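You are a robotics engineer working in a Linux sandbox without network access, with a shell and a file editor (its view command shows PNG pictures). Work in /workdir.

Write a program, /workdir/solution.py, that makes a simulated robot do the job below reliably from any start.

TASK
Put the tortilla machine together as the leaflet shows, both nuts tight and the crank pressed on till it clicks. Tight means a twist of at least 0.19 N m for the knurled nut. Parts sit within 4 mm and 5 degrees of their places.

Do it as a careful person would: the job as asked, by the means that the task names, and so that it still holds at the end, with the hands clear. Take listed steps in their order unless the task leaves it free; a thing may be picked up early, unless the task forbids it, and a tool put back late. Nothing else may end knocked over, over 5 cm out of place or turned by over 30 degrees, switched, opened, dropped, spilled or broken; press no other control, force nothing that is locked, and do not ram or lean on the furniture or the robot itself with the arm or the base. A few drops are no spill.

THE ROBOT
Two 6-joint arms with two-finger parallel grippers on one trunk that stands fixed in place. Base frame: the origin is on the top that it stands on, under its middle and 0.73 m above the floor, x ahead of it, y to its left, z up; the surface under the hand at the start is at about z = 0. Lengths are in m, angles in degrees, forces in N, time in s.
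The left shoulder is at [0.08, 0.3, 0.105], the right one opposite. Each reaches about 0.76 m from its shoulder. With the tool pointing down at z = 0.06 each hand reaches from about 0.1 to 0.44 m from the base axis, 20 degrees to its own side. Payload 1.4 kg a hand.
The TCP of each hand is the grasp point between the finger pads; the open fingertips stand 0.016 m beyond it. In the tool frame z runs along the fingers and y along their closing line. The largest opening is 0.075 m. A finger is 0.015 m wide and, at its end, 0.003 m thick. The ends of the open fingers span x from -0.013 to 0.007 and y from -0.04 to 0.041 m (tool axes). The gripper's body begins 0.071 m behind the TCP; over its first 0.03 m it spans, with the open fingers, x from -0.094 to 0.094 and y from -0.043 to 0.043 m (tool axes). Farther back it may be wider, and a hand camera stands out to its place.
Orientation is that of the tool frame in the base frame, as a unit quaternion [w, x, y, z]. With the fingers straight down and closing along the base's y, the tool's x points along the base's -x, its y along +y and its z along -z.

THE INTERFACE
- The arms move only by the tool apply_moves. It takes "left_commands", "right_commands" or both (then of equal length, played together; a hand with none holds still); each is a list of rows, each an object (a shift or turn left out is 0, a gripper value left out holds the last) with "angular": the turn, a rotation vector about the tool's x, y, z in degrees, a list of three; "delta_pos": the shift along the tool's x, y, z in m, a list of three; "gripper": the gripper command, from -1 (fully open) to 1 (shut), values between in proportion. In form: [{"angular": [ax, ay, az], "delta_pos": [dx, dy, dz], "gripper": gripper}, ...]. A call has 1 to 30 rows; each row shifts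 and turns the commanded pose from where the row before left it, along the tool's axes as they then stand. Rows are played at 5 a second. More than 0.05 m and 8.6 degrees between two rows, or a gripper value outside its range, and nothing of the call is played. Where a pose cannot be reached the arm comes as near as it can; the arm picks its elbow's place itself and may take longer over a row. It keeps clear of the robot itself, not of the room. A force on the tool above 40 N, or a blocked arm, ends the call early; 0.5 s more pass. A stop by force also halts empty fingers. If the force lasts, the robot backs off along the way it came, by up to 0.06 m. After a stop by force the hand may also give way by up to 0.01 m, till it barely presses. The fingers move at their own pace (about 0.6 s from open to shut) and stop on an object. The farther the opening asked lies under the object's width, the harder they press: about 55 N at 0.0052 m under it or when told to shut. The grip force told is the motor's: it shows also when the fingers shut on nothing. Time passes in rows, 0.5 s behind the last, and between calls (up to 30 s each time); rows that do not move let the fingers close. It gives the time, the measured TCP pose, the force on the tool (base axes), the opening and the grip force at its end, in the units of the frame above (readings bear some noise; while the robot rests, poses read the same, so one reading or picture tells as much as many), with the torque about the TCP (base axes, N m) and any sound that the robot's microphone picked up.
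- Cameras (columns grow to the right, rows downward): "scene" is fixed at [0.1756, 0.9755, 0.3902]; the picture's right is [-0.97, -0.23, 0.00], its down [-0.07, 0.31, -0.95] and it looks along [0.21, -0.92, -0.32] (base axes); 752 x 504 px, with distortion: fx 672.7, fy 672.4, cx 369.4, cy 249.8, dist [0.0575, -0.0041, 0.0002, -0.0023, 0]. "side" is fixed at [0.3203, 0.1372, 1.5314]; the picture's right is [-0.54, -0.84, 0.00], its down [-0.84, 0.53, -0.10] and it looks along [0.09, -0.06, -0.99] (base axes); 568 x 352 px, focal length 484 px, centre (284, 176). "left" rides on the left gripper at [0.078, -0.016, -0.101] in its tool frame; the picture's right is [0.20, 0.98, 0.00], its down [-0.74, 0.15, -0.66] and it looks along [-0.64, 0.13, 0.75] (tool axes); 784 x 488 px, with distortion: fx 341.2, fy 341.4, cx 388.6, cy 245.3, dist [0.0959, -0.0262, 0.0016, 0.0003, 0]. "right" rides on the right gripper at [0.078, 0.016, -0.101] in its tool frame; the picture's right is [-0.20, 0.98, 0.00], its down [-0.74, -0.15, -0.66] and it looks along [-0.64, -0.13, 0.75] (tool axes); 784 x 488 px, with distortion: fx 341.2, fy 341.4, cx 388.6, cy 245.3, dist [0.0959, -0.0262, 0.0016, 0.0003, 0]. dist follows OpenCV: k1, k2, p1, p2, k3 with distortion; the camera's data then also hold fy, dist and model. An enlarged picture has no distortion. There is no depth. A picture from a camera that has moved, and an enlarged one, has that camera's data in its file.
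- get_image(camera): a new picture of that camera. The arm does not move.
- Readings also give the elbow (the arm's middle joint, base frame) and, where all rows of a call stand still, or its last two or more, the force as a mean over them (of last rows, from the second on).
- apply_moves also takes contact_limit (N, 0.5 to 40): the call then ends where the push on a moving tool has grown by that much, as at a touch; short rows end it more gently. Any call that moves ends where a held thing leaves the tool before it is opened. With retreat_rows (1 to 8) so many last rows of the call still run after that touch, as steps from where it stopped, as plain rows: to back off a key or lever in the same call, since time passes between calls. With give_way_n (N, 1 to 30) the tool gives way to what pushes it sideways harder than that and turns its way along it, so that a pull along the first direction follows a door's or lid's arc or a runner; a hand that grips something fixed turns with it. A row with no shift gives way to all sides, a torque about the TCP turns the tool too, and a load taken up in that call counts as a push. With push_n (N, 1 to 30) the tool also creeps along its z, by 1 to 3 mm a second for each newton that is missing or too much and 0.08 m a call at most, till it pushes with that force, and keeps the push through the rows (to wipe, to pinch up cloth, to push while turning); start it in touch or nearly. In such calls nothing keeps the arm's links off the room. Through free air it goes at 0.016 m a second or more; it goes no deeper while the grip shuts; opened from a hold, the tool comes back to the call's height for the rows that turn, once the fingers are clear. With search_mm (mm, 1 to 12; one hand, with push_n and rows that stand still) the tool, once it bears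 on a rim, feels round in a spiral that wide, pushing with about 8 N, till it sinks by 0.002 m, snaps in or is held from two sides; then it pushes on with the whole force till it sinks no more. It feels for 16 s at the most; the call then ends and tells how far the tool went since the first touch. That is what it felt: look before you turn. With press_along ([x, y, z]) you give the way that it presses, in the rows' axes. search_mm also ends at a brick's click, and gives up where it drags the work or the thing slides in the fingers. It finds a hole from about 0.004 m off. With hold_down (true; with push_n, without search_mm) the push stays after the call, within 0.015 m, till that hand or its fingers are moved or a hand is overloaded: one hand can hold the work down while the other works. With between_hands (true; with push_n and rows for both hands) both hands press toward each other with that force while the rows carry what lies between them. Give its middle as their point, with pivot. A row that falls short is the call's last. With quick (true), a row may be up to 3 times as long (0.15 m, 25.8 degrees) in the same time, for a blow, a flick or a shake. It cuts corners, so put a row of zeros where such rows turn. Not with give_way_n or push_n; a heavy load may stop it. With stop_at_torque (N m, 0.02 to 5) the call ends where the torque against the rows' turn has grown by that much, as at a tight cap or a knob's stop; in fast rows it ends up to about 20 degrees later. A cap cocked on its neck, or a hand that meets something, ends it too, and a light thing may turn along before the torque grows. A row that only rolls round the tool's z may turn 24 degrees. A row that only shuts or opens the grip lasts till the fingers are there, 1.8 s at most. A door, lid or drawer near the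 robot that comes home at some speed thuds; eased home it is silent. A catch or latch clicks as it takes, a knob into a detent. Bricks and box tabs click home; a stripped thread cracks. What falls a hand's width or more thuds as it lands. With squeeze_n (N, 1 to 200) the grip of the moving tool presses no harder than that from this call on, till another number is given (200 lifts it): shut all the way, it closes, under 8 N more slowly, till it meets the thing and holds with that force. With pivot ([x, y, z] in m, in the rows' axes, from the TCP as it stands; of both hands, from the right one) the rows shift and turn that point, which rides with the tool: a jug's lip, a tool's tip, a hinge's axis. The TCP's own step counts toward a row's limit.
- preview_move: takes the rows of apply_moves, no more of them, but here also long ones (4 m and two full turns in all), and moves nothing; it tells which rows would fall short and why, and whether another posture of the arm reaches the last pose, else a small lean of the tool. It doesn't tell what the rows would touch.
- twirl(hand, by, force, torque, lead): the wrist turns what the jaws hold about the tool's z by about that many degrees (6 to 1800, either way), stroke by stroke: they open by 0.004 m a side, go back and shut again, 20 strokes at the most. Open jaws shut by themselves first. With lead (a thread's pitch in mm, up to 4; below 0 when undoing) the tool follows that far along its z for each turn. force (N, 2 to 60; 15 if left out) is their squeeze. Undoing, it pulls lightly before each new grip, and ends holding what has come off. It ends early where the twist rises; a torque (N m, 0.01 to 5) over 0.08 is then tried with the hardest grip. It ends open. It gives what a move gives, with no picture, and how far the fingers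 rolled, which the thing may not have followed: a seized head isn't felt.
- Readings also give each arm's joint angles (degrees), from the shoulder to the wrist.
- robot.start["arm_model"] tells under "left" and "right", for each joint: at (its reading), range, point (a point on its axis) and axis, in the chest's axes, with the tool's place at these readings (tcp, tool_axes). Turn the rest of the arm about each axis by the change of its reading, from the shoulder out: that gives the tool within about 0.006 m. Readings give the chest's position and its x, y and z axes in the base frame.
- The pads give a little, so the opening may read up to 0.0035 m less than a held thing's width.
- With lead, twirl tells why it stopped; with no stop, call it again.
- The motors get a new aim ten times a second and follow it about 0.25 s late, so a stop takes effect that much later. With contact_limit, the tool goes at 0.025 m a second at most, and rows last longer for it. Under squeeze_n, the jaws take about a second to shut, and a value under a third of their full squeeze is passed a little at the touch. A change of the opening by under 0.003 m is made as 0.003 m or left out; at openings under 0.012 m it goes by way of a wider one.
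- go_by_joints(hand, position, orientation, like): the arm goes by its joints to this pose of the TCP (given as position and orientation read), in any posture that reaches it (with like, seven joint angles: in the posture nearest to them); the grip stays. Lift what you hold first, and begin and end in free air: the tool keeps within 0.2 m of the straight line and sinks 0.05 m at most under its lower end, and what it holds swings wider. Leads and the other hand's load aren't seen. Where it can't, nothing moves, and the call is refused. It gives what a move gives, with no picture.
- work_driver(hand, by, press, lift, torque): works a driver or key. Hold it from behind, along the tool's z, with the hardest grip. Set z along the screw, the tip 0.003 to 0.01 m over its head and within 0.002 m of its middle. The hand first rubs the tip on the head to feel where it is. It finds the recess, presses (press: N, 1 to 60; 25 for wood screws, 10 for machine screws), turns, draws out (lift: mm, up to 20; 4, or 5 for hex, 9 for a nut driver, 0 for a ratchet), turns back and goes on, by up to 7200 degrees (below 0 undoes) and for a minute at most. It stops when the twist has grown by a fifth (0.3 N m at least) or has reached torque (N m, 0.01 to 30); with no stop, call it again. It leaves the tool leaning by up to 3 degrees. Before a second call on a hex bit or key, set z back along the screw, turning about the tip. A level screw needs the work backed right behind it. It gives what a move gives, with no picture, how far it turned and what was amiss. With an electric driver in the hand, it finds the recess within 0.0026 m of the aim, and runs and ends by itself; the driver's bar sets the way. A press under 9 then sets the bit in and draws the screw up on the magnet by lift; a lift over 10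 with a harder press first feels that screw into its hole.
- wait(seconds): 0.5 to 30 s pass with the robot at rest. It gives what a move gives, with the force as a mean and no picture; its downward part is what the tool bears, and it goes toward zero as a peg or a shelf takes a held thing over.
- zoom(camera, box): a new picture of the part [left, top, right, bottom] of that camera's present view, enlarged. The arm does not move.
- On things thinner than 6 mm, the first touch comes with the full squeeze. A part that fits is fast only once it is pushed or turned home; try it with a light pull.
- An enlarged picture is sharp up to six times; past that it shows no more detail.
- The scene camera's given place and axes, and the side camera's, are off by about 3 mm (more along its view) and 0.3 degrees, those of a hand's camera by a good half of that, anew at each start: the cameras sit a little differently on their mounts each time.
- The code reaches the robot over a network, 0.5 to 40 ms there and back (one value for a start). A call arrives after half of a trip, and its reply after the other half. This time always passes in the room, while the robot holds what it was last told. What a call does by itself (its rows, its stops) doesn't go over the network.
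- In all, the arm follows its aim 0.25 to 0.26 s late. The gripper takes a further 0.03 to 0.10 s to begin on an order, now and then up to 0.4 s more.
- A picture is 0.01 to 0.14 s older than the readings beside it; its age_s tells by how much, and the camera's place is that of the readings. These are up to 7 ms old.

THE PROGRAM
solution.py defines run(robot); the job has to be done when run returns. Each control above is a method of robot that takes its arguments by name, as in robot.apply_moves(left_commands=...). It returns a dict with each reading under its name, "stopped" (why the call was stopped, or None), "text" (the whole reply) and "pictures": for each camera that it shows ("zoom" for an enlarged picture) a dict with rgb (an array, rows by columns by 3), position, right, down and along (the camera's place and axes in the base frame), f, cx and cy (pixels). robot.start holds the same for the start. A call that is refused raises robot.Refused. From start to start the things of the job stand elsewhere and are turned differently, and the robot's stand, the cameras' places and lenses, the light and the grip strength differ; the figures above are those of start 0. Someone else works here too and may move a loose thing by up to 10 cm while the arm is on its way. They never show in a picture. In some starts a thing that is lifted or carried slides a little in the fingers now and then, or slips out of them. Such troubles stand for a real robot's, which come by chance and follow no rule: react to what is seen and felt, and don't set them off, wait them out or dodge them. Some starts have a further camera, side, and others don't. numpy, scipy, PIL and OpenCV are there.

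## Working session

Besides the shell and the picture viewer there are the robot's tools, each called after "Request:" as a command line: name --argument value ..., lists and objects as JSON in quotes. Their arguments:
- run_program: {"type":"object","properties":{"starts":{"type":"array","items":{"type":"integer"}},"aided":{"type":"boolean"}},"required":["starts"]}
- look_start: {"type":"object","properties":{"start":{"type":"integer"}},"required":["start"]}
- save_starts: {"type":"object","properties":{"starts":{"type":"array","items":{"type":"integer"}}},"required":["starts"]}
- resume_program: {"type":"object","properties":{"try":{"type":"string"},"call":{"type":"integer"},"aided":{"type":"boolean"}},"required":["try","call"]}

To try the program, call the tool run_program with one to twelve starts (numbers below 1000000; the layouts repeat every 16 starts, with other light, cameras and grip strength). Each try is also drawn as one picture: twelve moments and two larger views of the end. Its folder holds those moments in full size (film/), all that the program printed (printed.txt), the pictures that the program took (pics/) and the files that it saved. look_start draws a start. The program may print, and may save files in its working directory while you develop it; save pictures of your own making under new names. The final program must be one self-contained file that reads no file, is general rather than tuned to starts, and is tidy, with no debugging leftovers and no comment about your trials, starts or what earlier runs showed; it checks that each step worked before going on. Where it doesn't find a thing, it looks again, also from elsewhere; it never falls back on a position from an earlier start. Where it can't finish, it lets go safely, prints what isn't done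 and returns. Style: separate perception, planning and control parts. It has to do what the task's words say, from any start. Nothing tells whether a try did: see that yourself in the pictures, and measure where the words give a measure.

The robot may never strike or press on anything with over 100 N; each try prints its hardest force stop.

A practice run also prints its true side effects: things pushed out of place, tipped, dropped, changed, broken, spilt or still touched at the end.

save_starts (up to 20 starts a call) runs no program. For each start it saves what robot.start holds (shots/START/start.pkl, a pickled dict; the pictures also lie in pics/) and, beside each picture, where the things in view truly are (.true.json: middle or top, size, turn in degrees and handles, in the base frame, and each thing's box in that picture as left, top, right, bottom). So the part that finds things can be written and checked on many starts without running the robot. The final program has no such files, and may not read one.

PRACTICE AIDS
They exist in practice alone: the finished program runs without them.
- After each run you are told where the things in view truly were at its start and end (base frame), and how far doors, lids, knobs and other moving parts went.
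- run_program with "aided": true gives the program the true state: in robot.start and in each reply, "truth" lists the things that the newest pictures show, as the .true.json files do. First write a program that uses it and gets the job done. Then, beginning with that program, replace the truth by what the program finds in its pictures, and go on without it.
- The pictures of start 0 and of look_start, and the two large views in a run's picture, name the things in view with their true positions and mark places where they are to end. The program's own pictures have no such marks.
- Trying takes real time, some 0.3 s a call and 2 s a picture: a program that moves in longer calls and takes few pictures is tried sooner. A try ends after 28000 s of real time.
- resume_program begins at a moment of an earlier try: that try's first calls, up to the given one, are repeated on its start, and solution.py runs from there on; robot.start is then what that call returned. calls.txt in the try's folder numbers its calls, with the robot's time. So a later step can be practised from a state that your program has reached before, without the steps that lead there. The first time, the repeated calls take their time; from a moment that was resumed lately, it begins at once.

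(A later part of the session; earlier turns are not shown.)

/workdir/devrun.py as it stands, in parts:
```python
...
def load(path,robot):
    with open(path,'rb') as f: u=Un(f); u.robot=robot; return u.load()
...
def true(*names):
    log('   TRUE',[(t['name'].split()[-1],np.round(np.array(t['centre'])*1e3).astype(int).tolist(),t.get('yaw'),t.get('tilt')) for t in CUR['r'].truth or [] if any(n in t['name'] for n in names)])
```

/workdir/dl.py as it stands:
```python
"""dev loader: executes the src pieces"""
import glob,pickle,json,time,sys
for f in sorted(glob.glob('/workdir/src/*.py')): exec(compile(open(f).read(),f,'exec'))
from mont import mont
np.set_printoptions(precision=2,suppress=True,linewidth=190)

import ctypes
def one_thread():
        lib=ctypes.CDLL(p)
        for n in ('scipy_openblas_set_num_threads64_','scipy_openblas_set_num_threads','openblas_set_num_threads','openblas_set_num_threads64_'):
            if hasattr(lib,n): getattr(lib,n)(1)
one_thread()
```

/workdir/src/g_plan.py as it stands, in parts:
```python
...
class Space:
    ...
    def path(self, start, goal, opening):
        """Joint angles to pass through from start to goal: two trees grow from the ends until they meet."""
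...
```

```bash
cd /workdir && cat src/d_vision.py; cat devrun.py; cat solution.py; cat lg.sh
```

```text
# =============================================================================
# Perception: matching a model to one picture
# =============================================================================

DICE = np.random.default_rng(0)

# Hue (degrees in Lab), its spread, and the range of saturation of each coloured tone.
TONES = {"red": (36, 9, 0.68, 2.0), "brown": (44, 12, 0.3, 0.62), "blue": (279, 18, 0.32, 2.0),
         "yellow": (87, 8, 0.6, 2.0), "brass": (78, 16, 0.5, 2.0), "wood": (72, 8, 0.27, 0.48)}


def ramp(values, start, end):
    return np.clip((values - start) / (end - start), 0, 1)


class View:
    """A picture without distortion, and what is read from it."""

    WAYS = 8

    def __init__(self, picture, cast=(1, 1, 1)):
        rgb = picture["rgb"]
        self.height, self.width = rgb.shape[:2]
        self.focus = np.array([picture["f"], picture.get("fy", picture["f"])])
        self.middle = np.array([picture["cx"], picture["cy"]]) - 0.5
        lens = np.array([[self.focus[0], 0, self.middle[0]], [0, self.focus[1], self.middle[1]], [0, 0, 1]])
        us, vs = cv2.initUndistortRectifyMap(lens, np.array(picture.get("dist", np.zeros(5)), float), None, lens,
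                                             (self.width, self.height), cv2.CV_32FC1)
        self.valid = (us > 3) & (us < self.width - 4) & (vs > 3) & (vs < self.height - 4)
        self.valid[:3] = self.valid[-3:] = self.valid[:, :3] = self.valid[:, -3:] = False
        self.rgb = cv2.remap(rgb, us, vs, cv2.INTER_CUBIC, borderMode=cv2.BORDER_REPLICATE)
        balanced = self.rgb.astype(np.float32) / np.float32(255 * np.asarray(cast))
        self.lab = cv2.GaussianBlur(cv2.cvtColor(balanced.clip(0, 1), cv2.COLOR_RGB2Lab), (0, 0), 0.7)
        self.maps, self.edges = {}, (None, None)

    def pixels(self, points):
        return points[..., :2] / np.maximum(points[..., 2:], 1e-3) * self.focus + self.middle

    def cells(self, points):
        """Row and column of points in the camera's axes; points outside fall on the border."""
        uv = self.pixels(points) + 0.5
        return (np.clip(uv[..., 1], 0, self.height - 1).astype(np.intp),
                np.clip(uv[..., 0], 0, self.width - 1).astype(np.intp))

    def tone(self, name):
        """How well each pixel fits a tone, from 0 to 1."""
        if name not in self.maps:
            light, a, b = cv2.split(cv2.GaussianBlur(self.lab, (0, 0), 0.8))
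            saturation = np.hypot(a, b) / (light + 16)
            hue = np.degrees(np.arctan2(b, a))
            if name in TONES:
                middle, width, low, high = TONES[name]
                off = np.abs((hue - middle + 180) % 360 - 180)
                fits = (ramp(off, 2 * width, width) * ramp(saturation, low - 0.1, low)
                        * ramp(saturation, high + 0.1, high))
            else:
                green = ramp(-a / (light + 16), 0.05, 0.1)
                grey = ramp(saturation, 0.33, 0.22) * (1 - green)
                fits = {"white": grey * ramp(light, 25, 40), "steel": grey * ramp(light, 12, 22),
                        "black": ramp(light, 40, 28)}[name]
            self.maps[name] = fits.astype(np.float16)
        return self.maps[name]

    def slope(self):
        return np.hypot(*(cv2.Sobel(self.lab[..., 0], cv2.CV_32F, *order, scale=1 / 8) for order in ((1, 0), (0, 1))))

    def edge_map(self, reach):
        """For each way an edge can run, whether one runs that way within reach pixels."""
        if reach != self.edges[0]:
            dx, dy = (cv2.Sobel(self.lab, cv2.CV_32F, *order, scale=1 / 8) for order in ((1, 0), (0, 1)))
            xx, yy, xy = (cv2.GaussianBlur(np.sum(m, axis=2), (0, 0), 1.2) for m in (dx * dx, dy * dy, dx * dy))
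            power = np.hypot(xx - yy, 2 * xy)
            way = np.arctan2(2 * xy, xx - yy) + np.pi
            layers = []
            for k in range(self.WAYS):
                layer = power / (power + 3) * ramp(np.cos(way - 2 * np.pi * k / self.WAYS), 0.55, 0.9)
                layer = cv2.dilate(layer.astype(np.float32), np.ones((reach | 1, reach | 1), np.uint8))
                layers.append(cv2.GaussianBlur(layer, (0, 0), reach / 3))
            layers = np.array(layers)
            self.edges = reach, (layers - 0.7 * layers.mean(axis=0)).astype(np.float16)
        return self.edges[1].astype(np.float32)

    def free_of(self, covers):
        """The pixels that none of the shapes, given with their poses before the camera, covers."""
        mask = np.zeros((self.height, self.width), np.uint8)
        for shape, place in covers:
            for solid in shape.solids:
                corners = carry(place, solid.corners)
                if corners[:, 2].max() > 0.01:
                    corners[:, 2] = np.maximum(corners[:, 2], 0.005)
                    cv2.fillConvexPoly(mask, cv2.convexHull(np.round(self.pixels(corners)).astype(np.int32)), 1)
        return self.valid & (cv2.dilate(mask, np.ones((5, 5), np.uint8)) == 0)


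def facing_edges(shape, eye):
    rays = eye - shape.points
    first, second = np.sum(rays * shape.normal1, axis=1) > 0, np.sum(rays * shape.normal2, axis=1) > 0
    return np.flatnonzero(np.where(shape.sharp, first | second, first ^ second))


def facing_spots(shape, eye):
    """Spots of a known tone that face the eye; polished steel shows its tone on top alone."""
    facing = np.sum(unit(eye - shape.spots) * shape.spot_normals, axis=1) > 0.2
    mirror = (shape.spot_tones == "steel") & (shape.spot_normals[:, 2] < 0.5)
    return np.flatnonzero(facing & ~mirror & (shape.spot_tones != ""))


def in_sight(view, shape, place, points, covers):
    """Which of the shape's points the picture shows."""
    seen = carry(place, points)
    shown = (seen[:, 2] > 0.02) & view.valid[view.cells(seen)]
    shown[shown] = ~shape.hides(inverse(place)[:3, 3], points[shown])
    for other, where, grow in covers:
        back = inverse(where)
        shown[shown] = ~other.hides(back[:3, 3], carry(back, seen[shown]), grow)
    return shown


class Edges:
    """The model's visible edges at one pose, and the picture's contrast across each."""

    def __init__(self, view, shape, place, covers, reach):
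        chosen = facing_edges(shape, inverse(place)[:3, 3])
        seen = carry(place, shape.points[chosen])
        step = view.pixels(seen + shape.length[chosen, None] * shape.along[chosen] @ place[:3, :3].T) - view.pixels(seen)
        size = np.minimum(np.linalg.norm(step, axis=1), 12)
        keep = np.diff(np.floor(np.r_[0, np.cumsum(size)] / 3)) > 0
        keep[keep] = in_sight(view, shape, place, shape.points[chosen[keep]], covers)
        chosen, seen, along = chosen[keep], seen[keep], unit(step[keep])
        self.reach, self.size, self.pixels = reach, np.maximum(size[keep], 3), view.pixels(seen)
        across = np.c_[-along[:, 1], along[:, 0]]
        rate = np.c_[across, -np.sum(across * seen[:, :2], axis=1) / seen[:, 2]] * view.focus[0] / seen[:, 2:]
        rate = rate @ place[:3, :3]
        self.rates = np.c_[rate, np.cross(shape.points[chosen], rate)]
        if len(chosen):
            line = self.pixels[:, None] + np.arange(-reach - 1, reach + 2)[None, :, None] * across[:, None]
            strips = [cv2.remap(view.lab, (line + aside * along[:, None]).astype(np.float32), None, cv2.INTER_LINEAR,
                                borderMode=cv2.BORDER_REPLICATE) for aside in (-1.5, 0, 1.5)]
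            profile = sum(strips) / 3
            contrast = np.linalg.norm(profile[:, 2:] - profile[:, :-2], axis=2) / 2
            lengthwise = np.linalg.norm(strips[2] - strips[0], axis=2)[:, 1:-1] / 3
            self.contrast = contrast * ramp(lengthwise / (contrast + 0.5), 0.6, 0.25)
            before, here, after = contrast[:, :-2], contrast[:, 1:-1], contrast[:, 2:]
            peak = (here > before) & (here >= after) & (here > 0.8)
            self.offsets = (np.arange(1 - reach, reach)
                            + peak * 0.5 * (before - after) / np.minimum(before - 2 * here + after, -1e-6))
            self.strength = peak * np.minimum(self.contrast[:, 1:-1] / 3, 1.5) ** 1.5

    def best_twist(self, start, cov):
        """Tries twists at random, ever nearer to the best, for the one that lies on most contrast."""
        some = np.arange(0, len(self.rates), max(1, len(self.rates) // 250))
        merit = np.minimum(self.contrast[some] / 3, 1)
        merit -= merit.mean(axis=1, keepdims=True)
        best = start
        for k in range(6):
            soft = cv2.GaussianBlur(merit, (0, 1), max(0.7, self.reach / 10 * 0.7 ** k), sigmaY=0.01)
            soft[:, [0, -1]] = 0
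            twists = best + DICE.normal(size=(1200, 6)) @ np.linalg.cholesky(cov + 1e-14 * np.eye(6)).T
            twists[0] = best
            cells = np.clip(twists @ self.rates[some].T + self.reach + 0.5, 0, 2 * self.reach).astype(np.intp)
            order = np.argsort(-soft[np.arange(len(some)), cells].mean(axis=1))[:40]
            best, cov = twists[order[0]], 0.8 * np.cov(twists[order].T) + 0.05 * cov
        return best

    def pair(self, twist, blur, aside=0.0):
        """The offset of the picture's edge that goes with each sample, and the trust in it."""
        pull = self.strength * np.exp(-0.5 * ((self.offsets - (self.rates @ twist + aside)[:, None]) / blur) ** 2)
        total = pull.sum(axis=1)
        nearest = self.offsets[np.arange(len(pull)), pull.argmax(axis=1)]
        offsets = nearest if blur < 1.6 else (pull * self.offsets).sum(axis=1) / (total + 1e-9)
        return offsets, total / (total + 0.15)


class Match:
    """A fitted pose before the camera, what the edges tell about it, and how well they fit."""

    def __init__(self, place, knowledge=np.zeros((6, 6))):
        self.place, self.knowledge, self.pull = place, knowledge, np.zeros(6)
        self.support = self.tint = self.clutter = self.length = 0.0
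        self.taken = False

    @property
    def merit(self):
        return self.support * ramp(self.tint, -0.1, 0.75) * ramp(self.clutter, 1.5, 0.1) * ramp(self.length, 10, 50)


def match(view, shape, guess, cov, covers=()):
    """Fits the shape's edges to the picture, from a guess with the given covariance."""
    prior, place, reach = np.linalg.inv(cov), guess, None
    edges = Edges(view, shape, place, covers, 2)
    if len(edges.size) < 8:
        return Match(guess)
    widest = int(np.clip(2.8 * np.sqrt(np.mean(np.sum(edges.rates @ cov * edges.rates, axis=1))), 6, 56))
    for reach in sorted({widest, max(widest // 2, 5), max(widest // 4, 5), 4}, reverse=True) + [4]:
        edges = Edges(view, shape, place, covers, reach)
        if len(edges.size) < 8:
            return Match(guess)
        rates, moved, twist = edges.rates, to_twist(inverse(guess) @ place), np.zeros(6)
        if reach > 7:
            twist = edges.best_twist(twist, np.linalg.inv(prior + rates.T @ rates / len(rates) / (reach / 3.5) ** 2))
        for blur in np.geomspace(max(reach / 7, 1.3), max(reach / 12, 0.8), 5):
            offsets, trust = edges.pair(twist, blur)
            weights = trust * edges.size / 8 / blur ** 2
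            knowledge = rates.T @ (rates * weights[:, None])
            twist = np.linalg.solve(knowledge + prior, rates.T @ (weights * offsets) - prior @ moved)
        place = place @ from_twist(twist)
    found = Match(place)
    found.knowledge, found.pull = knowledge, rates.T @ (weights * (offsets - rates @ twist))
    found.support = np.average(edges.pair(twist, 0.7)[1], weights=edges.size)
    found.length = edges.size.sum()
    spots = facing_spots(shape, inverse(place)[:3, 3])
    spots = spots[in_sight(view, shape, place, shape.spots[spots], covers)]
    rows, columns = view.cells(carry(place, shape.spots[spots]))
    fits = [view.tone(name)[row, column] for name, row, column in zip(shape.spot_tones[spots], rows, columns)]
    found.tint = np.mean(fits, dtype=float) if len(fits) > 3 else 0.6
    inner = np.linalg.norm(np.c_[columns, rows][:, None] - edges.pixels, axis=2).min(axis=1, initial=99) > 3.5
    found.clutter = np.sum(ramp(view.slope[rows, columns][inner], 2, 4)) / (inner.sum() + 3)
    return found


@functools.lru_cache(maxsize=None)
def sketch(shape, bearing, rise, edge_count=56, spot_count=16):
    """A few edge samples and spots that show when the shape is seen from that direction."""
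    bearing, rise = np.radians([bearing, rise])
    eye = shape.centre + 0.3 * np.array([np.cos(bearing) * np.cos(rise), np.sin(bearing) * np.cos(rise), np.sin(rise)])
    edges, spots = facing_edges(shape, eye), facing_spots(shape, eye)
    edges, spots = edges[~shape.hides(eye, shape.points[edges])], spots[~shape.hides(eye, shape.spots[spots])]
    if not len(spots):
        spots = np.flatnonzero(shape.spot_tones != "")
    lengths = np.cumsum(shape.length[edges])
    return (edges[np.searchsorted(lengths, (np.arange(edge_count) + 0.5) / edge_count * lengths[-1])],
            spots[np.arange(spot_count) * len(spots) // spot_count])


def scan(view, camera, kind, rest, area, free, count=3):
    """The likeliest places on the table for a part lying that way, by its tones and edges."""
    shape, back = kind.shape, inverse(camera)
    step = float(np.clip(shape.radius / 13, 2.5 * MM, 10 * MM))
    grid = np.stack(np.meshgrid(*(np.arange(*ends, step) for ends in area), [4 * MM]), axis=-1).reshape(-1, 3)
    names, counts = np.unique(shape.spot_tones[shape.spot_tones != ""], return_counts=True)
    tones = np.array([np.where(free, view.tone(name), np.nan) for name in names], np.float32)
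    tone_of = np.searchsorted(names, shape.spot_tones).clip(0, len(names) - 1)
    middles = carry(back, grid + carry(rest, shape.centre))
    near = max(3, int(0.8 * shape.radius * view.focus[0] / 0.3)) | 1
    hint = cv2.blur(np.nan_to_num(tones[counts.argmax()]), (near, near))[view.cells(middles)]
    inside = np.all(np.abs(view.pixels(middles) - view.middle) < view.middle + near / 2, axis=1)
    grid = grid[inside & (hint > 0.04) & (middles[:, 2] > 0.04) & (np.linalg.norm(middles, axis=1) < 0.52)]
    edges = np.where(free, view.edge_map(max(3, int(1.3 * step * view.focus[0] / 0.3))), np.nan)
    round_one = kind.axis is not None and abs(rest[2, kind.axis]) > 0.99
    sweep = 360 / len(kind.same) if abs(rest[2, 2]) > 0.99 else 360
    found = []
    for yaw in [0] if round_one else np.linspace(0, sweep, int(np.radians(sweep) * shape.radius / step / 1.7), False):
        way = turn(z=yaw) @ rest
        rays = unit((camera[:3, 3] - grid - carry(way, shape.centre)) @ way[:3, :3])
        codes = (np.round(np.degrees(np.arctan2(rays[:, 1], rays[:, 0])) / 15) * 100
                 + np.round(np.degrees(np.arcsin(rays[:, 2])) / 15) + 50).astype(int)
        codes, which = np.unique(codes, return_inverse=True)
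        if not len(codes):
            continue
        sketches = [sketch(shape, code // 100 * 15, (code % 100 - 50) * 15) for code in codes]
        origins, before = (grid @ back[:3, :3].T).astype(np.float32), back @ way
        spots = np.array([s[1] for s in sketches])[which]
        tint = seen_mean(tones[(tone_of[spots], *view.cells(carry(before, shape.spots)[spots] + origins[:, None]))])
        good = np.flatnonzero(tint > 0.4)
        samples = np.array([s[0] for s in sketches])[which[good]]
        scores = edge_fit(view, edges, shape, before, samples, origins[good]) * ramp(tint[good], 0.1, 0.8)
        found += [(scores[k], pose(grid[good[k]]) @ way) for k in np.argsort(-scores)[:60]]
    best = []
    for score, place in sorted(found, key=lambda entry: -entry[0]):
        if score > 0.12 and len(best) < count and not any(alike(kind, place, other) for _, other in best):
            best.append((score, place))
    return best


def edge_fit(view, edges, shape, place, samples, shifts):
    """For each shift of the shape before the camera, how well its edge samples lie on the picture's edges."""
    seen = carry(place, shape.points)[samples] + shifts[:, None]
    along = (shape.along @ place[:3, :3].T)[samples]
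    run = along[..., :2] - seen[..., :2] * along[..., 2:] / seen[..., 2:]
    ways = np.round(np.arctan2(run[..., 1], run[..., 0]) / np.pi * View.WAYS).astype(np.intp) % View.WAYS
    return seen_mean(edges[(ways, *view.cells(seen))])


def seen_mean(values):
    """The mean of each row over the samples in sight; rows that are largely hidden count less."""
    shown = np.isfinite(values).sum(axis=1)
    return np.nansum(values, axis=1) / np.maximum(shown, 0.6 * values.shape[1])


def alike(kind, a, b, leeway=1.0):
    apart = np.linalg.norm(carry(a, kind.shape.centre) - carry(b, kind.shape.centre))
    return (apart < leeway * (0.2 * kind.shape.radius + 5 * MM)
            and gap(nearest_twin(kind, a, b), b)[1] < 20 * leeway)
"""dev harness: logging, overlays, checkpoints"""
import os,io,traceback
from devtools import *
import dl
KINDS={('K',n):k for n,k in vars(dl).items() if isinstance(k,Kind)}
class Pk(pickle.Pickler):
    def persistent_id(s,o):
        if isinstance(o,Kind): return [n for n,k in KINDS.items() if k is o][0] if o in KINDS.values() else ('S',o.name)
        if isinstance(o,Proxy): return ('R','')
class Un(pickle.Unpickler):
    def persistent_load(s,p):
        p=tuple(p)
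        return s.robot if p[0]=='R' else KINDS[p] if p[0]=='K' else [k for k in STORED.values() if k.name==p[1]][0]
class Proxy:
    def __init__(s,r): s.r=r; s.n=0; s.start=r.start; s.Refused=r.Refused; s.t=0; s.truth=None
    def __getattr__(s,name):
        f=getattr(s.r,name)
        def g(**k):
            s.n+=1; rep=f(**k); s.t=rep.get('t',s.t)
            if name=='apply_moves':
                with open('moves.pkl','ab') as fh: pickle.dump((s.n,k,{a:b for a,b in rep.items() if a not in('pictures','truth')},[t.kind.name for t in CUR['job'].world.things if isinstance(t.parent,Tool)]),fh)
            if rep.get('truth') and name in('get_image',): s.truth=rep['truth']
            if any(w in rep.get('text','').lower() for w in('click','sound','thud','crack','hear')): log('SOUND',[l for l in rep['text'].split('\n') if any(w in l.lower() for w in('click','sound','thud','crack','hear'))])
            if s.t>CUR.get('limit',1500): raise SystemError('time limit')
            if rep.get('stopped'): log('STOP',name,rep['stopped'])
            for key in rep:
                if key not in SEEN and not key.startswith(('left_','right_','left j','right j')): log('KEY',key,rep[key])
            return rep
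        return g
CUR={}; SEEN={'stops so far','taken','t','pictures','text','stopped','truth','chest position','chest axes'}
def log(*a):
    r=CUR.get('r'); line='[%d %.0fs] '%(r.n,r.t) if r else ''
    with open('log.txt','a') as f: print(line+' '.join(map(str,a)),file=f)
def mm(T): t=to_twist(T); return '(%.1f %.1f %.1f|%.1f %.1f %.1f)'%(*t[:3]*1e3,*np.degrees(t[3:]))
def sig(C): d=np.sqrt(np.diag(C)); return 's(%.1f %.1f %.1f|%.1f %.1f %.1f)'%(*d[:3]*1e3,*np.degrees(d[3:]))
def wrap(cls,name,before=None,after=None):
    f=getattr(cls,name)
    def g(s,*a,**k):
        if before: before(s,*a,**k)
        out=f(s,*a,**k)
        if after: after(s,out,*a,**k)
        return out
    setattr(cls,name,g)
def after_track_all(s,out,hand,view,sought=None,slack=None):
    r=CUR['r']
    if r.n!=CUR.get('lastpic'):
        CUR['lastpic']=r.n; os.makedirs('ov',exist_ok=True); cv2.imwrite('ov/%04d.jpg'%r.n,world_overlay(s.world,hand,view),[1,88])
    if sought is not None:
        w=s.world; fr=w.all(FRAME)[0]
        log(' look',hand[0],sought.kind.name,'merit %.2f'%out.merit,'' if out.taken else 'NOT TAKEN','moved',mm(inverse(CUR['before'])@w.between(fr,sought)[0]),'at',mm(w.between(fr,sought)[0]),sig(w.doubt(fr,sought)),'frame %.2f'%CUR.get('fm',-1))
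def before_track_all(s,hand,view,sought=None,slack=None):
    CUR['fm']=-1
    if sought is not None: CUR['before']=s.world.between(s.world.all(FRAME)[0],sought)[0]
def after_track(s,out,hand,view,thing,slack=None,loose=None):
    if thing.kind is FRAME: CUR['fm']=out.merit*(1 if out.taken else -1)
wrap(Sight,'track_all',before_track_all,after_track_all); wrap(Sight,'track',None,after_track)
wrap(Hands,'set_fingers',None,lambda s,out,hand,o,**k:log(' fingers',hand[0],'%.1f -> %.1f'%(o*1e3,out*1e3),'F',s.reply[hand+'_gripper_force']))
def force(s,hand): return np.round(s.hands.reply.get(hand+'_contact_force'),0)
wrap(Worker,'lower',None,lambda s,out,thing,seat,grasp,a,b:log(' lower %.1f->%.1f: %.1f'%(a*1e3,b*1e3,out*1e3),force(s,grasp.hand)))
wrap(Worker,'wiggle',None,lambda s,out,thing,seat,grasp,h:log(' wiggle',out))
def after_approach(s,g,thing,seat,grips=None):
    if g is None: log('approach: no grasp'); return
    log('approach',seat.name,g.hand,'c%.1f rel%.1f w%.1f'%(g.cost,g.release*1e3,g.grip.width*1e3),mm(g.grip.place))
wrap(Worker,'approach',None,after_approach)
Job.felt=lambda s,hand,d,got:log(' push %.1f got %.1f'%(d*1e3,got*1e3),force(s,hand),np.round(joints_for(hand,s.hands.aim[hand])-s.world.tools[hand].q,1))
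wrap(Job,'straighten',lambda s,seat:log('straighten from %.1f'%(askew(seat)*1e3),mm(seat.part.place)),lambda s,out,seat:log('straightened %.1f'%(askew(seat)*1e3),mm(seat.part.place)))
wrap(Worker,'post_lookout',None,lambda s,out,hand,thing:log(' lookout',out,np.round(s.world.tools[hand].q)))
def after_send(s,out,hand,rows,**k):
    if k.get('quick'): log(' stroke',len(rows),s.reply[hand+'_contact_force'],s.reply[hand+'_wrist_torque'],'%.1f'%(s.reply[hand+'_opening']*1e3),'lag',mm(inverse(forward(hand,s.wish[hand]))@forward(hand,s.world.tools[hand].q)))
wrap(Hands,'send',None,after_send)
import builtins
dl.print=lambda *a:(log('PRINT',*a),builtins.print(*a))
def save(job,tag):
    r=CUR['r']; os.makedirs('st',exist_ok=True); rep=job.hands.reply; job.hands.reply={k:v for k,v in rep.items() if k!='pictures'}
    with open('st/%d.pkl'%r.n,'wb') as f: Pk(f).dump(job)
    import resource; log('== checkpoint',tag,'cpu %.0f'%time.process_time(),'mem %.0f'%(resource.getrusage(0).ru_maxrss/1e3))
def load(path,robot):
    with open(path,'rb') as f: u=Un(f); u.robot=robot; return u.load()
def begin(robot,resume=None):
    r=Proxy(robot); CUR['r']=r
    if resume:
        job=load('/workdir/runs/%s/st/%d.pkl'%resume,r); r.n=resume[1]
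        fresh=leaflet()
        for a,b in zip(fresh,job.seats): a.part=b.part
        job.seats=fresh
    else: job=Job(r)
    CUR['job']=job; return job
def survey(job):
    t0=time.time(); job.survey(); s=int(os.getcwd().split('start')[-1].split('_')[0])
    fy=[t for t in truth_list(s) if 'frame' in t['name']][0]['centre'][1]; log('survey %.0fs'%(time.time()-t0),compare(job.world,truth_list(s)),'rack',None if job.world.rack is None else ((job.world.rack[:2,3]-[0.856,fy-0.368])*1e3).round(),'%.2f'%job.sight.last[0],job.sight.last[2]); save(job,'survey')
def guarded(f):
    def run(robot):
        try: f(robot)
        except Exception: log(traceback.format_exc())
    return run
def true(*names):
    log('   TRUE',[(t['name'].split()[-1],np.round(np.array(t['centre'])*1e3).astype(int).tolist(),t.get('yaw'),t.get('tilt')) for t in CUR['r'].truth or [] if any(n in t['name'] for n in names)])
import sys; sys.path.insert(0,'/workdir')
from devrun import *
@guarded
def run(robot):
    job=begin(robot); survey(job); CUR['limit']=330
    w,hands=job.world,job.hands
    job.complete(job.seats[0]); save(job,'white')
    seat=job.seats[-1]; thing=w.all(CRANK)[0]
    grasp=job.approach(thing,seat); job.grasp=grasp; job.take(thing,grasp); job.insert(thing,seat,grasp); save(job,'inserted')
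    hand=grasp.hand; tool=w.tools[hand]; true('crank','white','frame')
    for h in np.arange(-2,-19,-2)*MM:
        goal=job.goal(thing,seat,grasp,h); hands.glide(hand,goal,1*MM,pressing=True)
        log(' deeper %.0f lag'%(h*1e3),((tool.pose-goal)[:3,3]*1e3).round(1),force(job,hand),hands.reply[hand+'_wrist_torque'])
    job.look(hand,thing); true('crank','white','frame')
    hands.relax(hand); job.check_hold(thing,grasp); true('crank','white','frame'); save(job,'deep')
    w.attach(thing,job.frame); hands.bear(hand)
    hands.play(hand,[hands.wish[hand]]*4,0.031,pressing=True); job.look(hand); true('crank','white')
    hands.play(hand,[hands.wish[hand]]*4,pressing=True); job.look(hand); true('crank','white')
    job.withdraw(hand); job.look(hand); true('crank','white')
    w.reset(thing,pose(thing.place[:3,3])@turn(y=90),spread(1,3,1,2,8,2),job.frame)
    ok=job.look(hand,thing,spread(2,3,2,3,25,3)); true('crank','white'); save(job,'released')
    if ok:
        seat.part=thing
        job.push(seat,(0,-26,0),EY,(3,6,9,12,15,18,21,24,27)); true('crank','white','frame'); save(job,'pushed')
#!/bin/bash
# lg.sh run from to
grep -v "stops so far\|KEY taken" runs/$1*/log.txt | awk -F'[][ ]' -v a=$2 -v b=$3 '$2>=a && $2<=b' | sed 's/ merit / m/; s/ moved / mv/; s/ frame / f/; s/ s([^)]*)//' | cut -c1-${4:-170}
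```

```bash
cd /workdir && ls; ls v | head -50; ./lg.sh 022_start4 108 150 200; python - <<'E'
import json
t=json.load(open('shots/4/pics/000_scene.true.json')) if __import__('os').path.exists('shots/4/pics/000_scene.true.json') else None
print([x for x in (t if isinstance(t,list) else t.get('things',[])) if 'crank' in x['name'] or 'frame' in x['name'] or 'white' in x['name']] if t else __import__('os').listdir('shots/4/pics'))
E
```

```text
__pycache__
devrun.py
devtools.py
dl.py
dv.py
kin0.py
lg.sh
lib0.py
m_frame.py
m_grip.py
m_p1.py
m_p2.py
m_p3.py
m_roll.py
meas.py
mont.py
ovs.py
pics
runs
sheet.py
shots
sol_020.py
solution.py
src
start0
t1.py
t10.py
t11.py
t12.py
t13.py
t14.py
t15.py
t16.py
t17.py
t18.py
t19.py
t2.py
t20.py
t21.py
t22.py
t23.py
t24.py
t25.py
t26.py
t27.py
t3.py
t4.py
t5.py
t6.py
t7.py
t8.py
t9.py
tab.py
truth.py
v
DD.pkl
F.pkl
a.jpg
a.txt
b.jpg
b.txt
c.jpg
cal8.pkl
d.jpg
defl.pkl
fr2.pkl
fr3.pkl
fr4.pkl
fr_Ts.pkl
p0.txt
p1.txt
s0.jpg
s10.jpg
s13.jpg
s14.jpg
s15.jpg
s6.jpg
scene0.jpg
scene1.jpg
side0.jpg
side1.jpg
t14.txt
x.jpg
[108 189s]  look r white roller m0.88  mv(-0.2 -0.3 -1.0|-0.2 -0.5 -0.0) at (23.3 0.8 81.4|0.0 -0.6 0.3) f0.72
[108 189s] == checkpoint white cpu 66 mem 584
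[110 197s]  look r crank m0.63  mv(-0.4 0.2 0.8|0.3 -0.1 0.0) at (-17.3 -335.8 18.1|-0.6 -0.1 -6.2) f-0.00
[112 199s]  look r crank m0.60  mv(0.0 0.0 0.1|0.4 -0.2 -0.0) at (-17.3 -335.7 18.3|-0.3 -0.3 -6.3) f-0.00
[112 199s] approach crank right c2.2 rel0.0 w20.0 (52.2 -46.0 10.5|-127.3 127.3 0.0)
[115 203s]  fingers r 0.0 -> 18.6 F 60.1
[117 205s]  look r crank m0.64  mv(-0.4 -1.1 -0.4|-0.4 0.9 0.4) at (-17.7 -335.9 45.4|-0.5 0.7 -5.8) f-0.00
[119 210s]  look r crank m0.68  mv(0.4 -0.1 0.7|0.7 0.2 -0.3) at (26.3 -113.8 78.7|-0.4 0.1 0.2) f0.68
[122 213s]  look r crank m0.66  mv(0.7 -1.7 0.2|0.1 0.1 0.0) at (25.6 -104.9 79.5|-0.0 -0.1 0.3) f0.67
[125 218s]  look r crank m0.68  mv(0.2 -0.5 0.1|0.1 0.0 0.0) at (24.7 -104.4 78.7|-0.2 0.0 0.4) f0.71
[129 222s]  lower 17.0->-1.0: 0.9 [-2. -3. -2.]
[131 223s]  look r crank m0.65  mv(0.1 0.8 -0.8|-0.0 -0.1 0.0) at (23.3 -87.3 80.1|-0.2 0.1 0.5) f0.68
[131 223s] == checkpoint inserted cpu 70 mem 584
[131 223s]    TRUE [('frame', [325, -5, 62], -90.0, 0), ('roller', [348, -22, 80], -180.0, 90), ('crank', [374, -136, 80], 1.0, 90)]
[132 225s]  deeper -2 lag [-1.8 -2.   0.2] [-2. -2. -1.] [0.05, -0.03, 0.02]
[133 226s]  deeper -4 lag [-1.7 -3.3  0.3] [-1. -2. -2.] [0.1, -0.07, 0.09]
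[134 227s]  deeper -6 lag [-2.1 -5.2  0.9] [-1. -3. -1.] [0.16, -0.01, 0.12]
[135 228s]  deeper -8 lag [-1.9 -7.2  0.8] [-1. -4. -2.] [0.15, -0.06, 0.12]
[136 229s]  deeper -10 lag [-1.5 -9.1  1.3] [-2. -4. -2.] [0.21, -0.05, 0.19]
[137 230s]  deeper -12 lag [ -1.8 -10.6   1.1] [-2. -5. -2.] [0.21, -0.04, 0.2]
[138 231s]  deeper -14 lag [ -2.1 -12.3   2.1] [-2. -6. -3.] [0.13, -0.11, 0.19]
[139 232s]  deeper -16 lag [ -1.9 -14.1   1.3] [-1. -5. -2.] [0.18, 0.0, 0.19]
[140 233s]  deeper -18 lag [ -1.8 -15.7   1.4] [-0. -6. -1.] [0.22, -0.05, 0.21]
[141 233s]  look r crank m0.62  mv(0.5 -2.6 0.4|-0.3 0.1 -0.0) at (22.7 -87.1 79.7|-3.5 0.7 0.8) f0.59
[141 233s]    TRUE [('frame', [325, -5, 62], -90.0, 0), ('roller', [348, -22, 80], -180.0, 90), ('crank', [374, -136, 82], 1.0, 87)]
[143 234s]  look r crank m0.63  mv(-0.3 1.5 -0.0|0.3 0.1 0.1) at (22.5 -89.8 79.9|-4.1 0.8 1.0) f0.59
[143 234s]    TRUE [('frame', [325, -5, 62], -90.0, 0), ('roller', [348, -22, 80], 180.0, 90), ('crank', [374, -139, 82], 1.0, 86)]
[143 234s] == checkpoint deep cpu 71 mem 584
[145 236s]    TRUE [('roller', [348, -22, 80], -180.0, 90), ('crank', [366, -129, 43], -160.0, 112)]
[147 238s]    TRUE [('roller', [348, -22, 80], -180.0, 90), ('crank', [366, -129, 43], -160.0, 112)]
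[149 239s]    TRUE [('roller', [348, -22, 80], -180.0, 90), ('crank', [366, -129, 43], -160.0, 112)]
[150 239s]  look r crank m0.09 NOT TAKEN mv(-0.0 0.0 0.0|0.0 0.0 0.0) at (22.5 -89.6 79.8|-0.0 90.0 -0.0) f0.55
[150 239s]    TRUE [('roller', [348, -22, 80], -180.0, 90), ('crank', [366, -129, 43], -160.0, 112)]
[150 239s] == checkpoint released cpu 72 mem 584
[{'name': 'tortilla machine frame', 'centre': [0.325, -0.005, 0.062], 'size': [0.184, 0.15, 0.123], 'yaw': -90.0, 'tilt': 0, 'foot_top_z': [0.0, 0.123], 'box': [361, 255, 452, 318]}, {'name': 'white roller', 'centre': [0.375, 0.303, 0.035], 'size': [0.046, 0.046, 0.186], 'yaw': -180.0, 'tilt': 90, 'foot_top_z': [0.012, 0.058], 'box': [259, 302, 331, 337]}, {'name': 'machine crank', 'centre': [0.331, -0.387, 0.018], 'size': [0.072, 0.02, 0.066], 'yaw': -6.0, 'tilt': 90, 'foot_top_z': [0.008, 0.028], 'box': [486, 265, 503, 279]}]
```

```bash
cd /workdir && cat ovs.py; ls runs/022_start4 runs/022_start4/pics | head -40; python ovs.py 022_start4 131 147; ls runs/008_start8 runs/007_start8 runs/00[1-6]* | head -60
```

```text
import sys,cv2,numpy as np,glob
run=glob.glob('runs/%s*'%sys.argv[1])[0]; ims=[]
crop='c' in sys.argv
for n in [a for a in sys.argv[2:] if a.isdigit()]:
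    im=cv2.imread('%s/ov/%04d.jpg'%(run,int(n)))
    if crop: im=cv2.resize(im[120:420,160:640],(784,488),interpolation=cv2.INTER_CUBIC)
    cv2.putText(im,n,(5,20),0,0.7,(255,0,255),2); ims.append(im)
while len(ims)%2 and len(ims)>1: ims.append(ims[0]*0)
cv2.imwrite('v/a.jpg',ims[0] if len(ims)==1 else np.vstack([np.hstack(ims[i:i+2]) for i in range(0,len(ims),2)]))
runs/022_start4:
calls.txt
film
film.png
log.txt
moves.pkl
ov
pics
printed.txt
solution.py
st

runs/022_start4/pics:
000_left.json
000_left.png
000_right.json
000_right.png
000_scene.json
000_scene.png
000_side.json
000_side.png
005_left.json
005_left.png
008_left.json
008_left.png
010_left.json
010_left.png
012_left.json
012_left.png
015_left.json
015_left.png
017_left.json
017_left.png
019_left.json
019_left.png
022_left.json
022_left.png
024_left.json
024_left.png
026_right.json
runs/002_start1:
pics

runs/003_start0:
calls.txt
film
film.png
pics
printed.txt
solution.py

runs/004_start0:
calls.txt
film
film.png
pics
printed.txt
solution.py

runs/005_start0:
calls.txt
film
film.png
pics
printed.txt
solution.py

runs/006_start0:
calls.txt
film
film.png
pics
printed.txt
solution.py

runs/007_start8:
calls.txt
film
film.png
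pics
pics.pkl
printed.txt
solution.py

runs/008_start8:
calls.txt
film
film.png
pics
pics.pkl
printed.txt
solution.py
```

View /workdir/v/a.jpg

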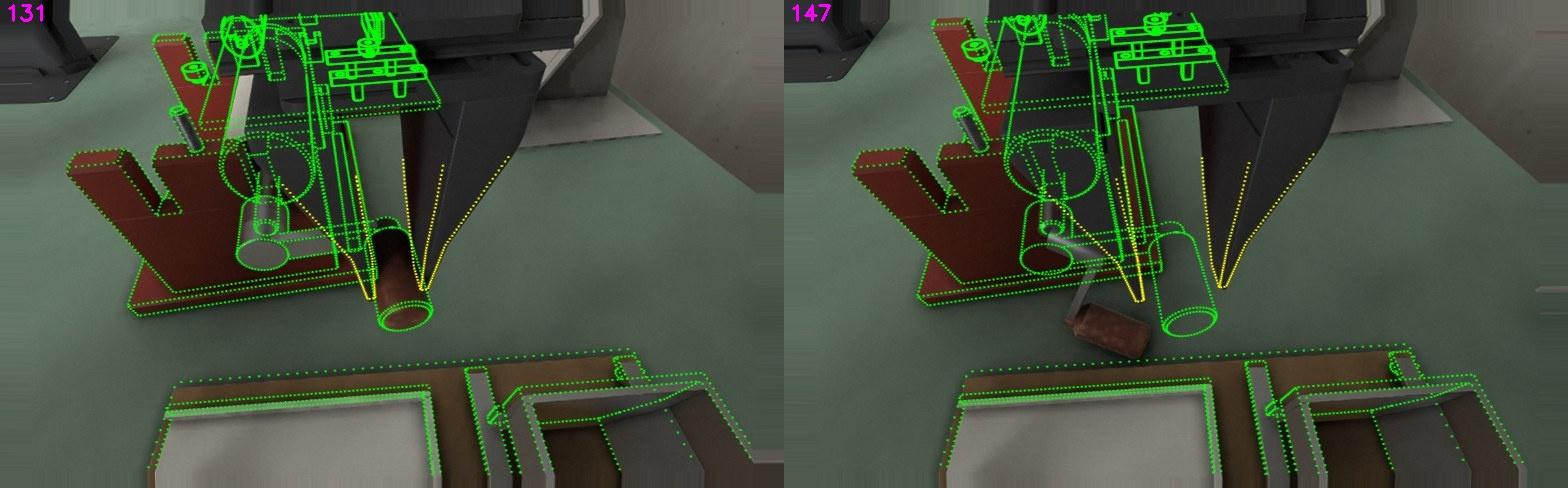

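```bash
cd /workdir && ls runs/00[3-6]*/pics | head -80; ls pics
```

```text
runs/003_start0/pics:
000_left.json
000_left.png
000_right.json
000_right.png
000_scene.json
000_scene.png
000_side.json
000_side.png
001_zoom.json
001_zoom.png
002_zoom.json
002_zoom.png
003_zoom.json
003_zoom.png
004_zoom.json
004_zoom.png
005_zoom.json
005_zoom.png
006_zoom.json
006_zoom.png
007_zoom.json
007_zoom.png

runs/004_start0/pics:
000_left.json
000_left.png
000_right.json
000_right.png
000_scene.json
000_scene.png
000_side.json
000_side.png
005_left.json
005_left.png

runs/005_start0/pics:
000_left.json
000_left.png
000_right.json
000_right.png
000_scene.json
000_scene.png
000_side.json
000_side.png
004_left.json
004_left.png
006_left.json
006_left.png
007_zoom.json
007_zoom.png
010_left.json
010_left.png
011_zoom.json
011_zoom.png
013_left.json
013_left.png
014_zoom.json
014_zoom.png
016_left.json
016_left.png
017_zoom.json
017_zoom.png

runs/006_start0/pics:
000_left.json
000_left.png
000_right.json
000_right.png
000_scene.json
000_scene.png
000_side.json
000_side.png
004_left.json
004_left.png
005_zoom.json
005_zoom.png
008_left.json
008_left.png
009_zoom.json
```

```bash
cd /workdir && ls runs/006_start0/pics/*.png; python - <<'E'
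import cv2,glob,numpy as np
fs=sorted(glob.glob('runs/006_start0/pics/*zoom.png')+glob.glob('runs/005_start0/pics/*zoom.png'))
ims=[]
for f in fs:
    im=cv2.imread(f); print(f,im.shape); im=cv2.resize(im,(400,260)); cv2.putText(im,f[5:8]+f[-12:-9],(5,20),0,0.7,(255,0,255),2); ims.append(im)
while len(ims)%4: ims.append(ims[0]*0)
cv2.imwrite('v/a.jpg',np.vstack([np.hstack(ims[i:i+4]) for i in range(0,len(ims),4)]))
E
```

```text
runs/006_start0/pics/000_left.png
runs/006_start0/pics/000_right.png
runs/006_start0/pics/000_scene.png
runs/006_start0/pics/000_side.png
runs/006_start0/pics/004_left.png
runs/006_start0/pics/005_zoom.png
runs/006_start0/pics/008_left.png
runs/006_start0/pics/009_zoom.png
runs/006_start0/pics/011_left.png
runs/006_start0/pics/012_zoom.png
runs/006_start0/pics/014_left.png
runs/006_start0/pics/015_zoom.png
runs/006_start0/pics/017_left.png
runs/006_start0/pics/018_zoom.png
runs/006_start0/pics/021_left.png
runs/006_start0/pics/022_zoom.png
runs/006_start0/pics/024_left.png
runs/006_start0/pics/025_zoom.png
runs/006_start0/pics/027_left.png
runs/006_start0/pics/028_zoom.png
runs/006_start0/pics/031_left.png
runs/006_start0/pics/032_zoom.png
runs/006_start0/pics/034_left.png
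runs/006_start0/pics/035_zoom.png
runs/006_start0/pics/037_left.png
runs/006_start0/pics/038_zoom.png
runs/006_start0/pics/040_left.png
runs/006_start0/pics/041_zoom.png
runs/005_start0/pics/007_zoom.png (488, 784, 3)
runs/005_start0/pics/011_zoom.png (488, 784, 3)
runs/005_start0/pics/014_zoom.png (488, 784, 3)
runs/005_start0/pics/017_zoom.png (488, 784, 3)
runs/006_start0/pics/005_zoom.png (488, 784, 3)
runs/006_start0/pics/009_zoom.png (488, 784, 3)
runs/006_start0/pics/012_zoom.png (488, 784, 3)
runs/006_start0/pics/015_zoom.png (488, 784, 3)
runs/006_start0/pics/018_zoom.png (488, 784, 3)
runs/006_start0/pics/022_zoom.png (488, 784, 3)
runs/006_start0/pics/025_zoom.png (488, 784, 3)
runs/006_start0/pics/028_zoom.png (488, 784, 3)
runs/006_start0/pics/032_zoom.png (488, 784, 3)
runs/006_start0/pics/035_zoom.png (488, 784, 3)
runs/006_start0/pics/038_zoom.png (488, 784, 3)
runs/006_start0/pics/041_zoom.png (488, 784, 3)
```

View /workdir/v/a.jpg

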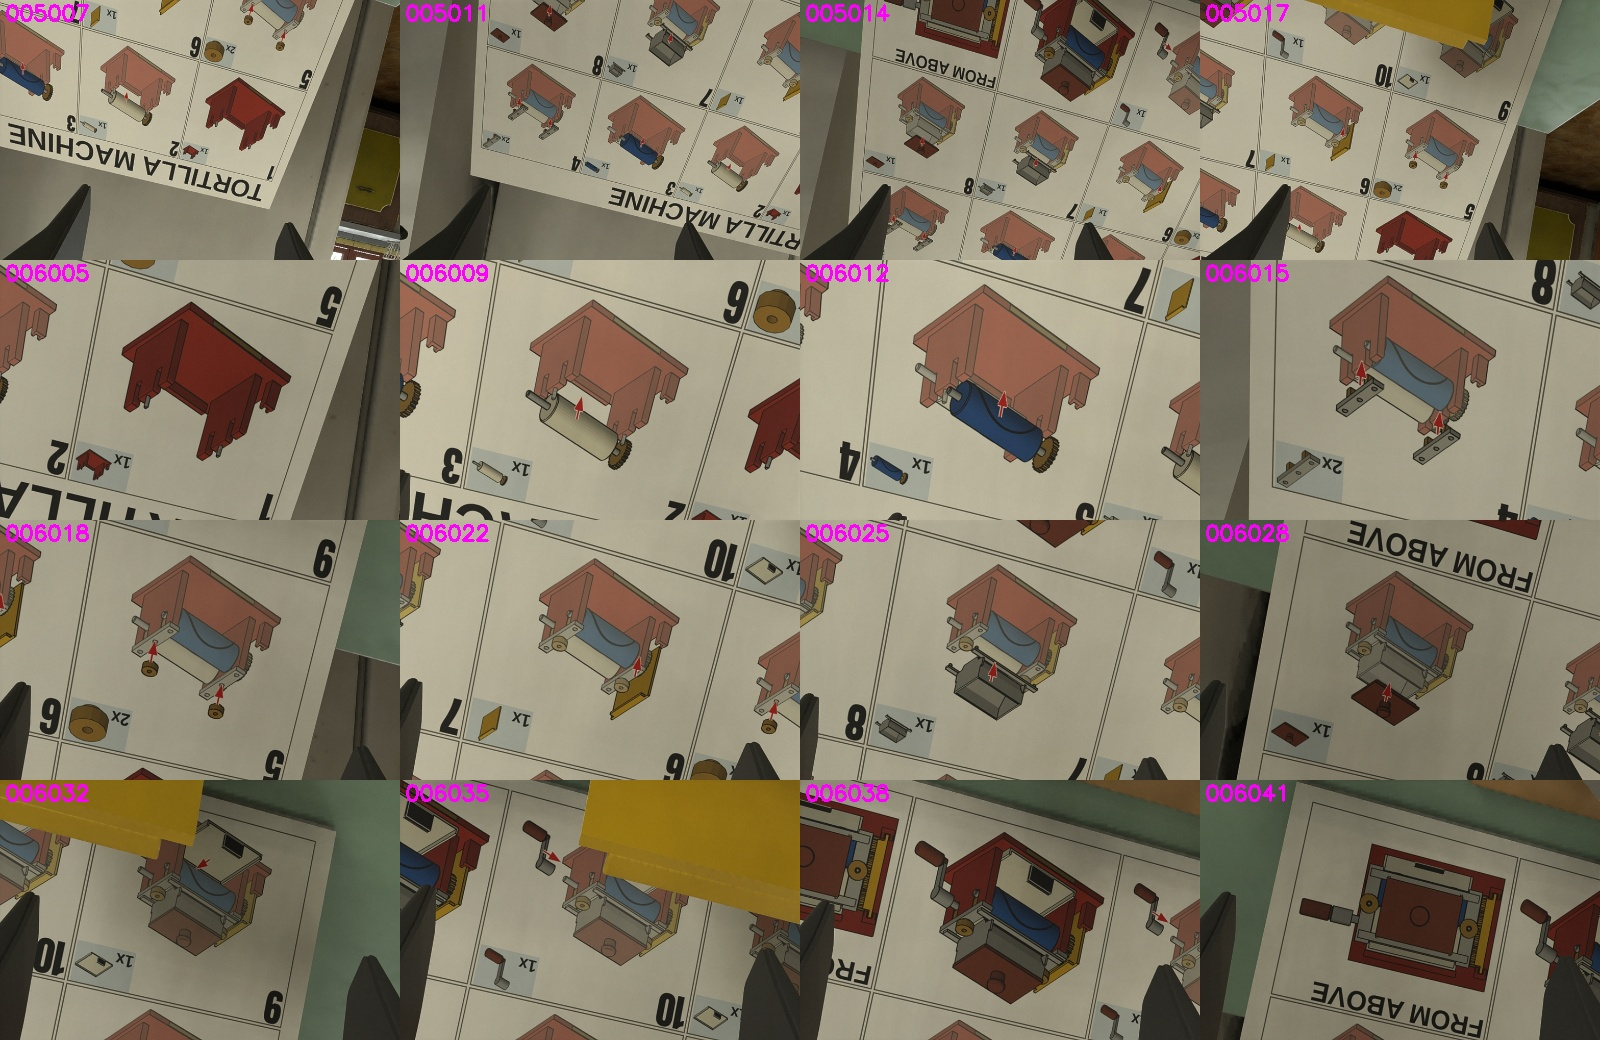

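```bash
cd /workdir && python - <<'E'
import cv2,glob,numpy as np
a=cv2.imread('runs/006_start0/pics/041_zoom.png'); b=cv2.imread('runs/006_start0/pics/038_zoom.png')
a=cv2.rotate(a,cv2.ROTATE_180); b=cv2.rotate(b,cv2.ROTATE_180)
a=cv2.resize(a[60:400,140:660],None,fx=1.7,fy=1.7,interpolation=cv2.INTER_CUBIC); b=cv2.resize(b[20:420,150:720],(824,578),interpolation=cv2.INTER_CUBIC)
im=np.hstack([a,b]); im=np.clip(im*1.5,0,255).astype(np.uint8)
cv2.imwrite('v/a.jpg',im)
E
```

```text
(no output)
```

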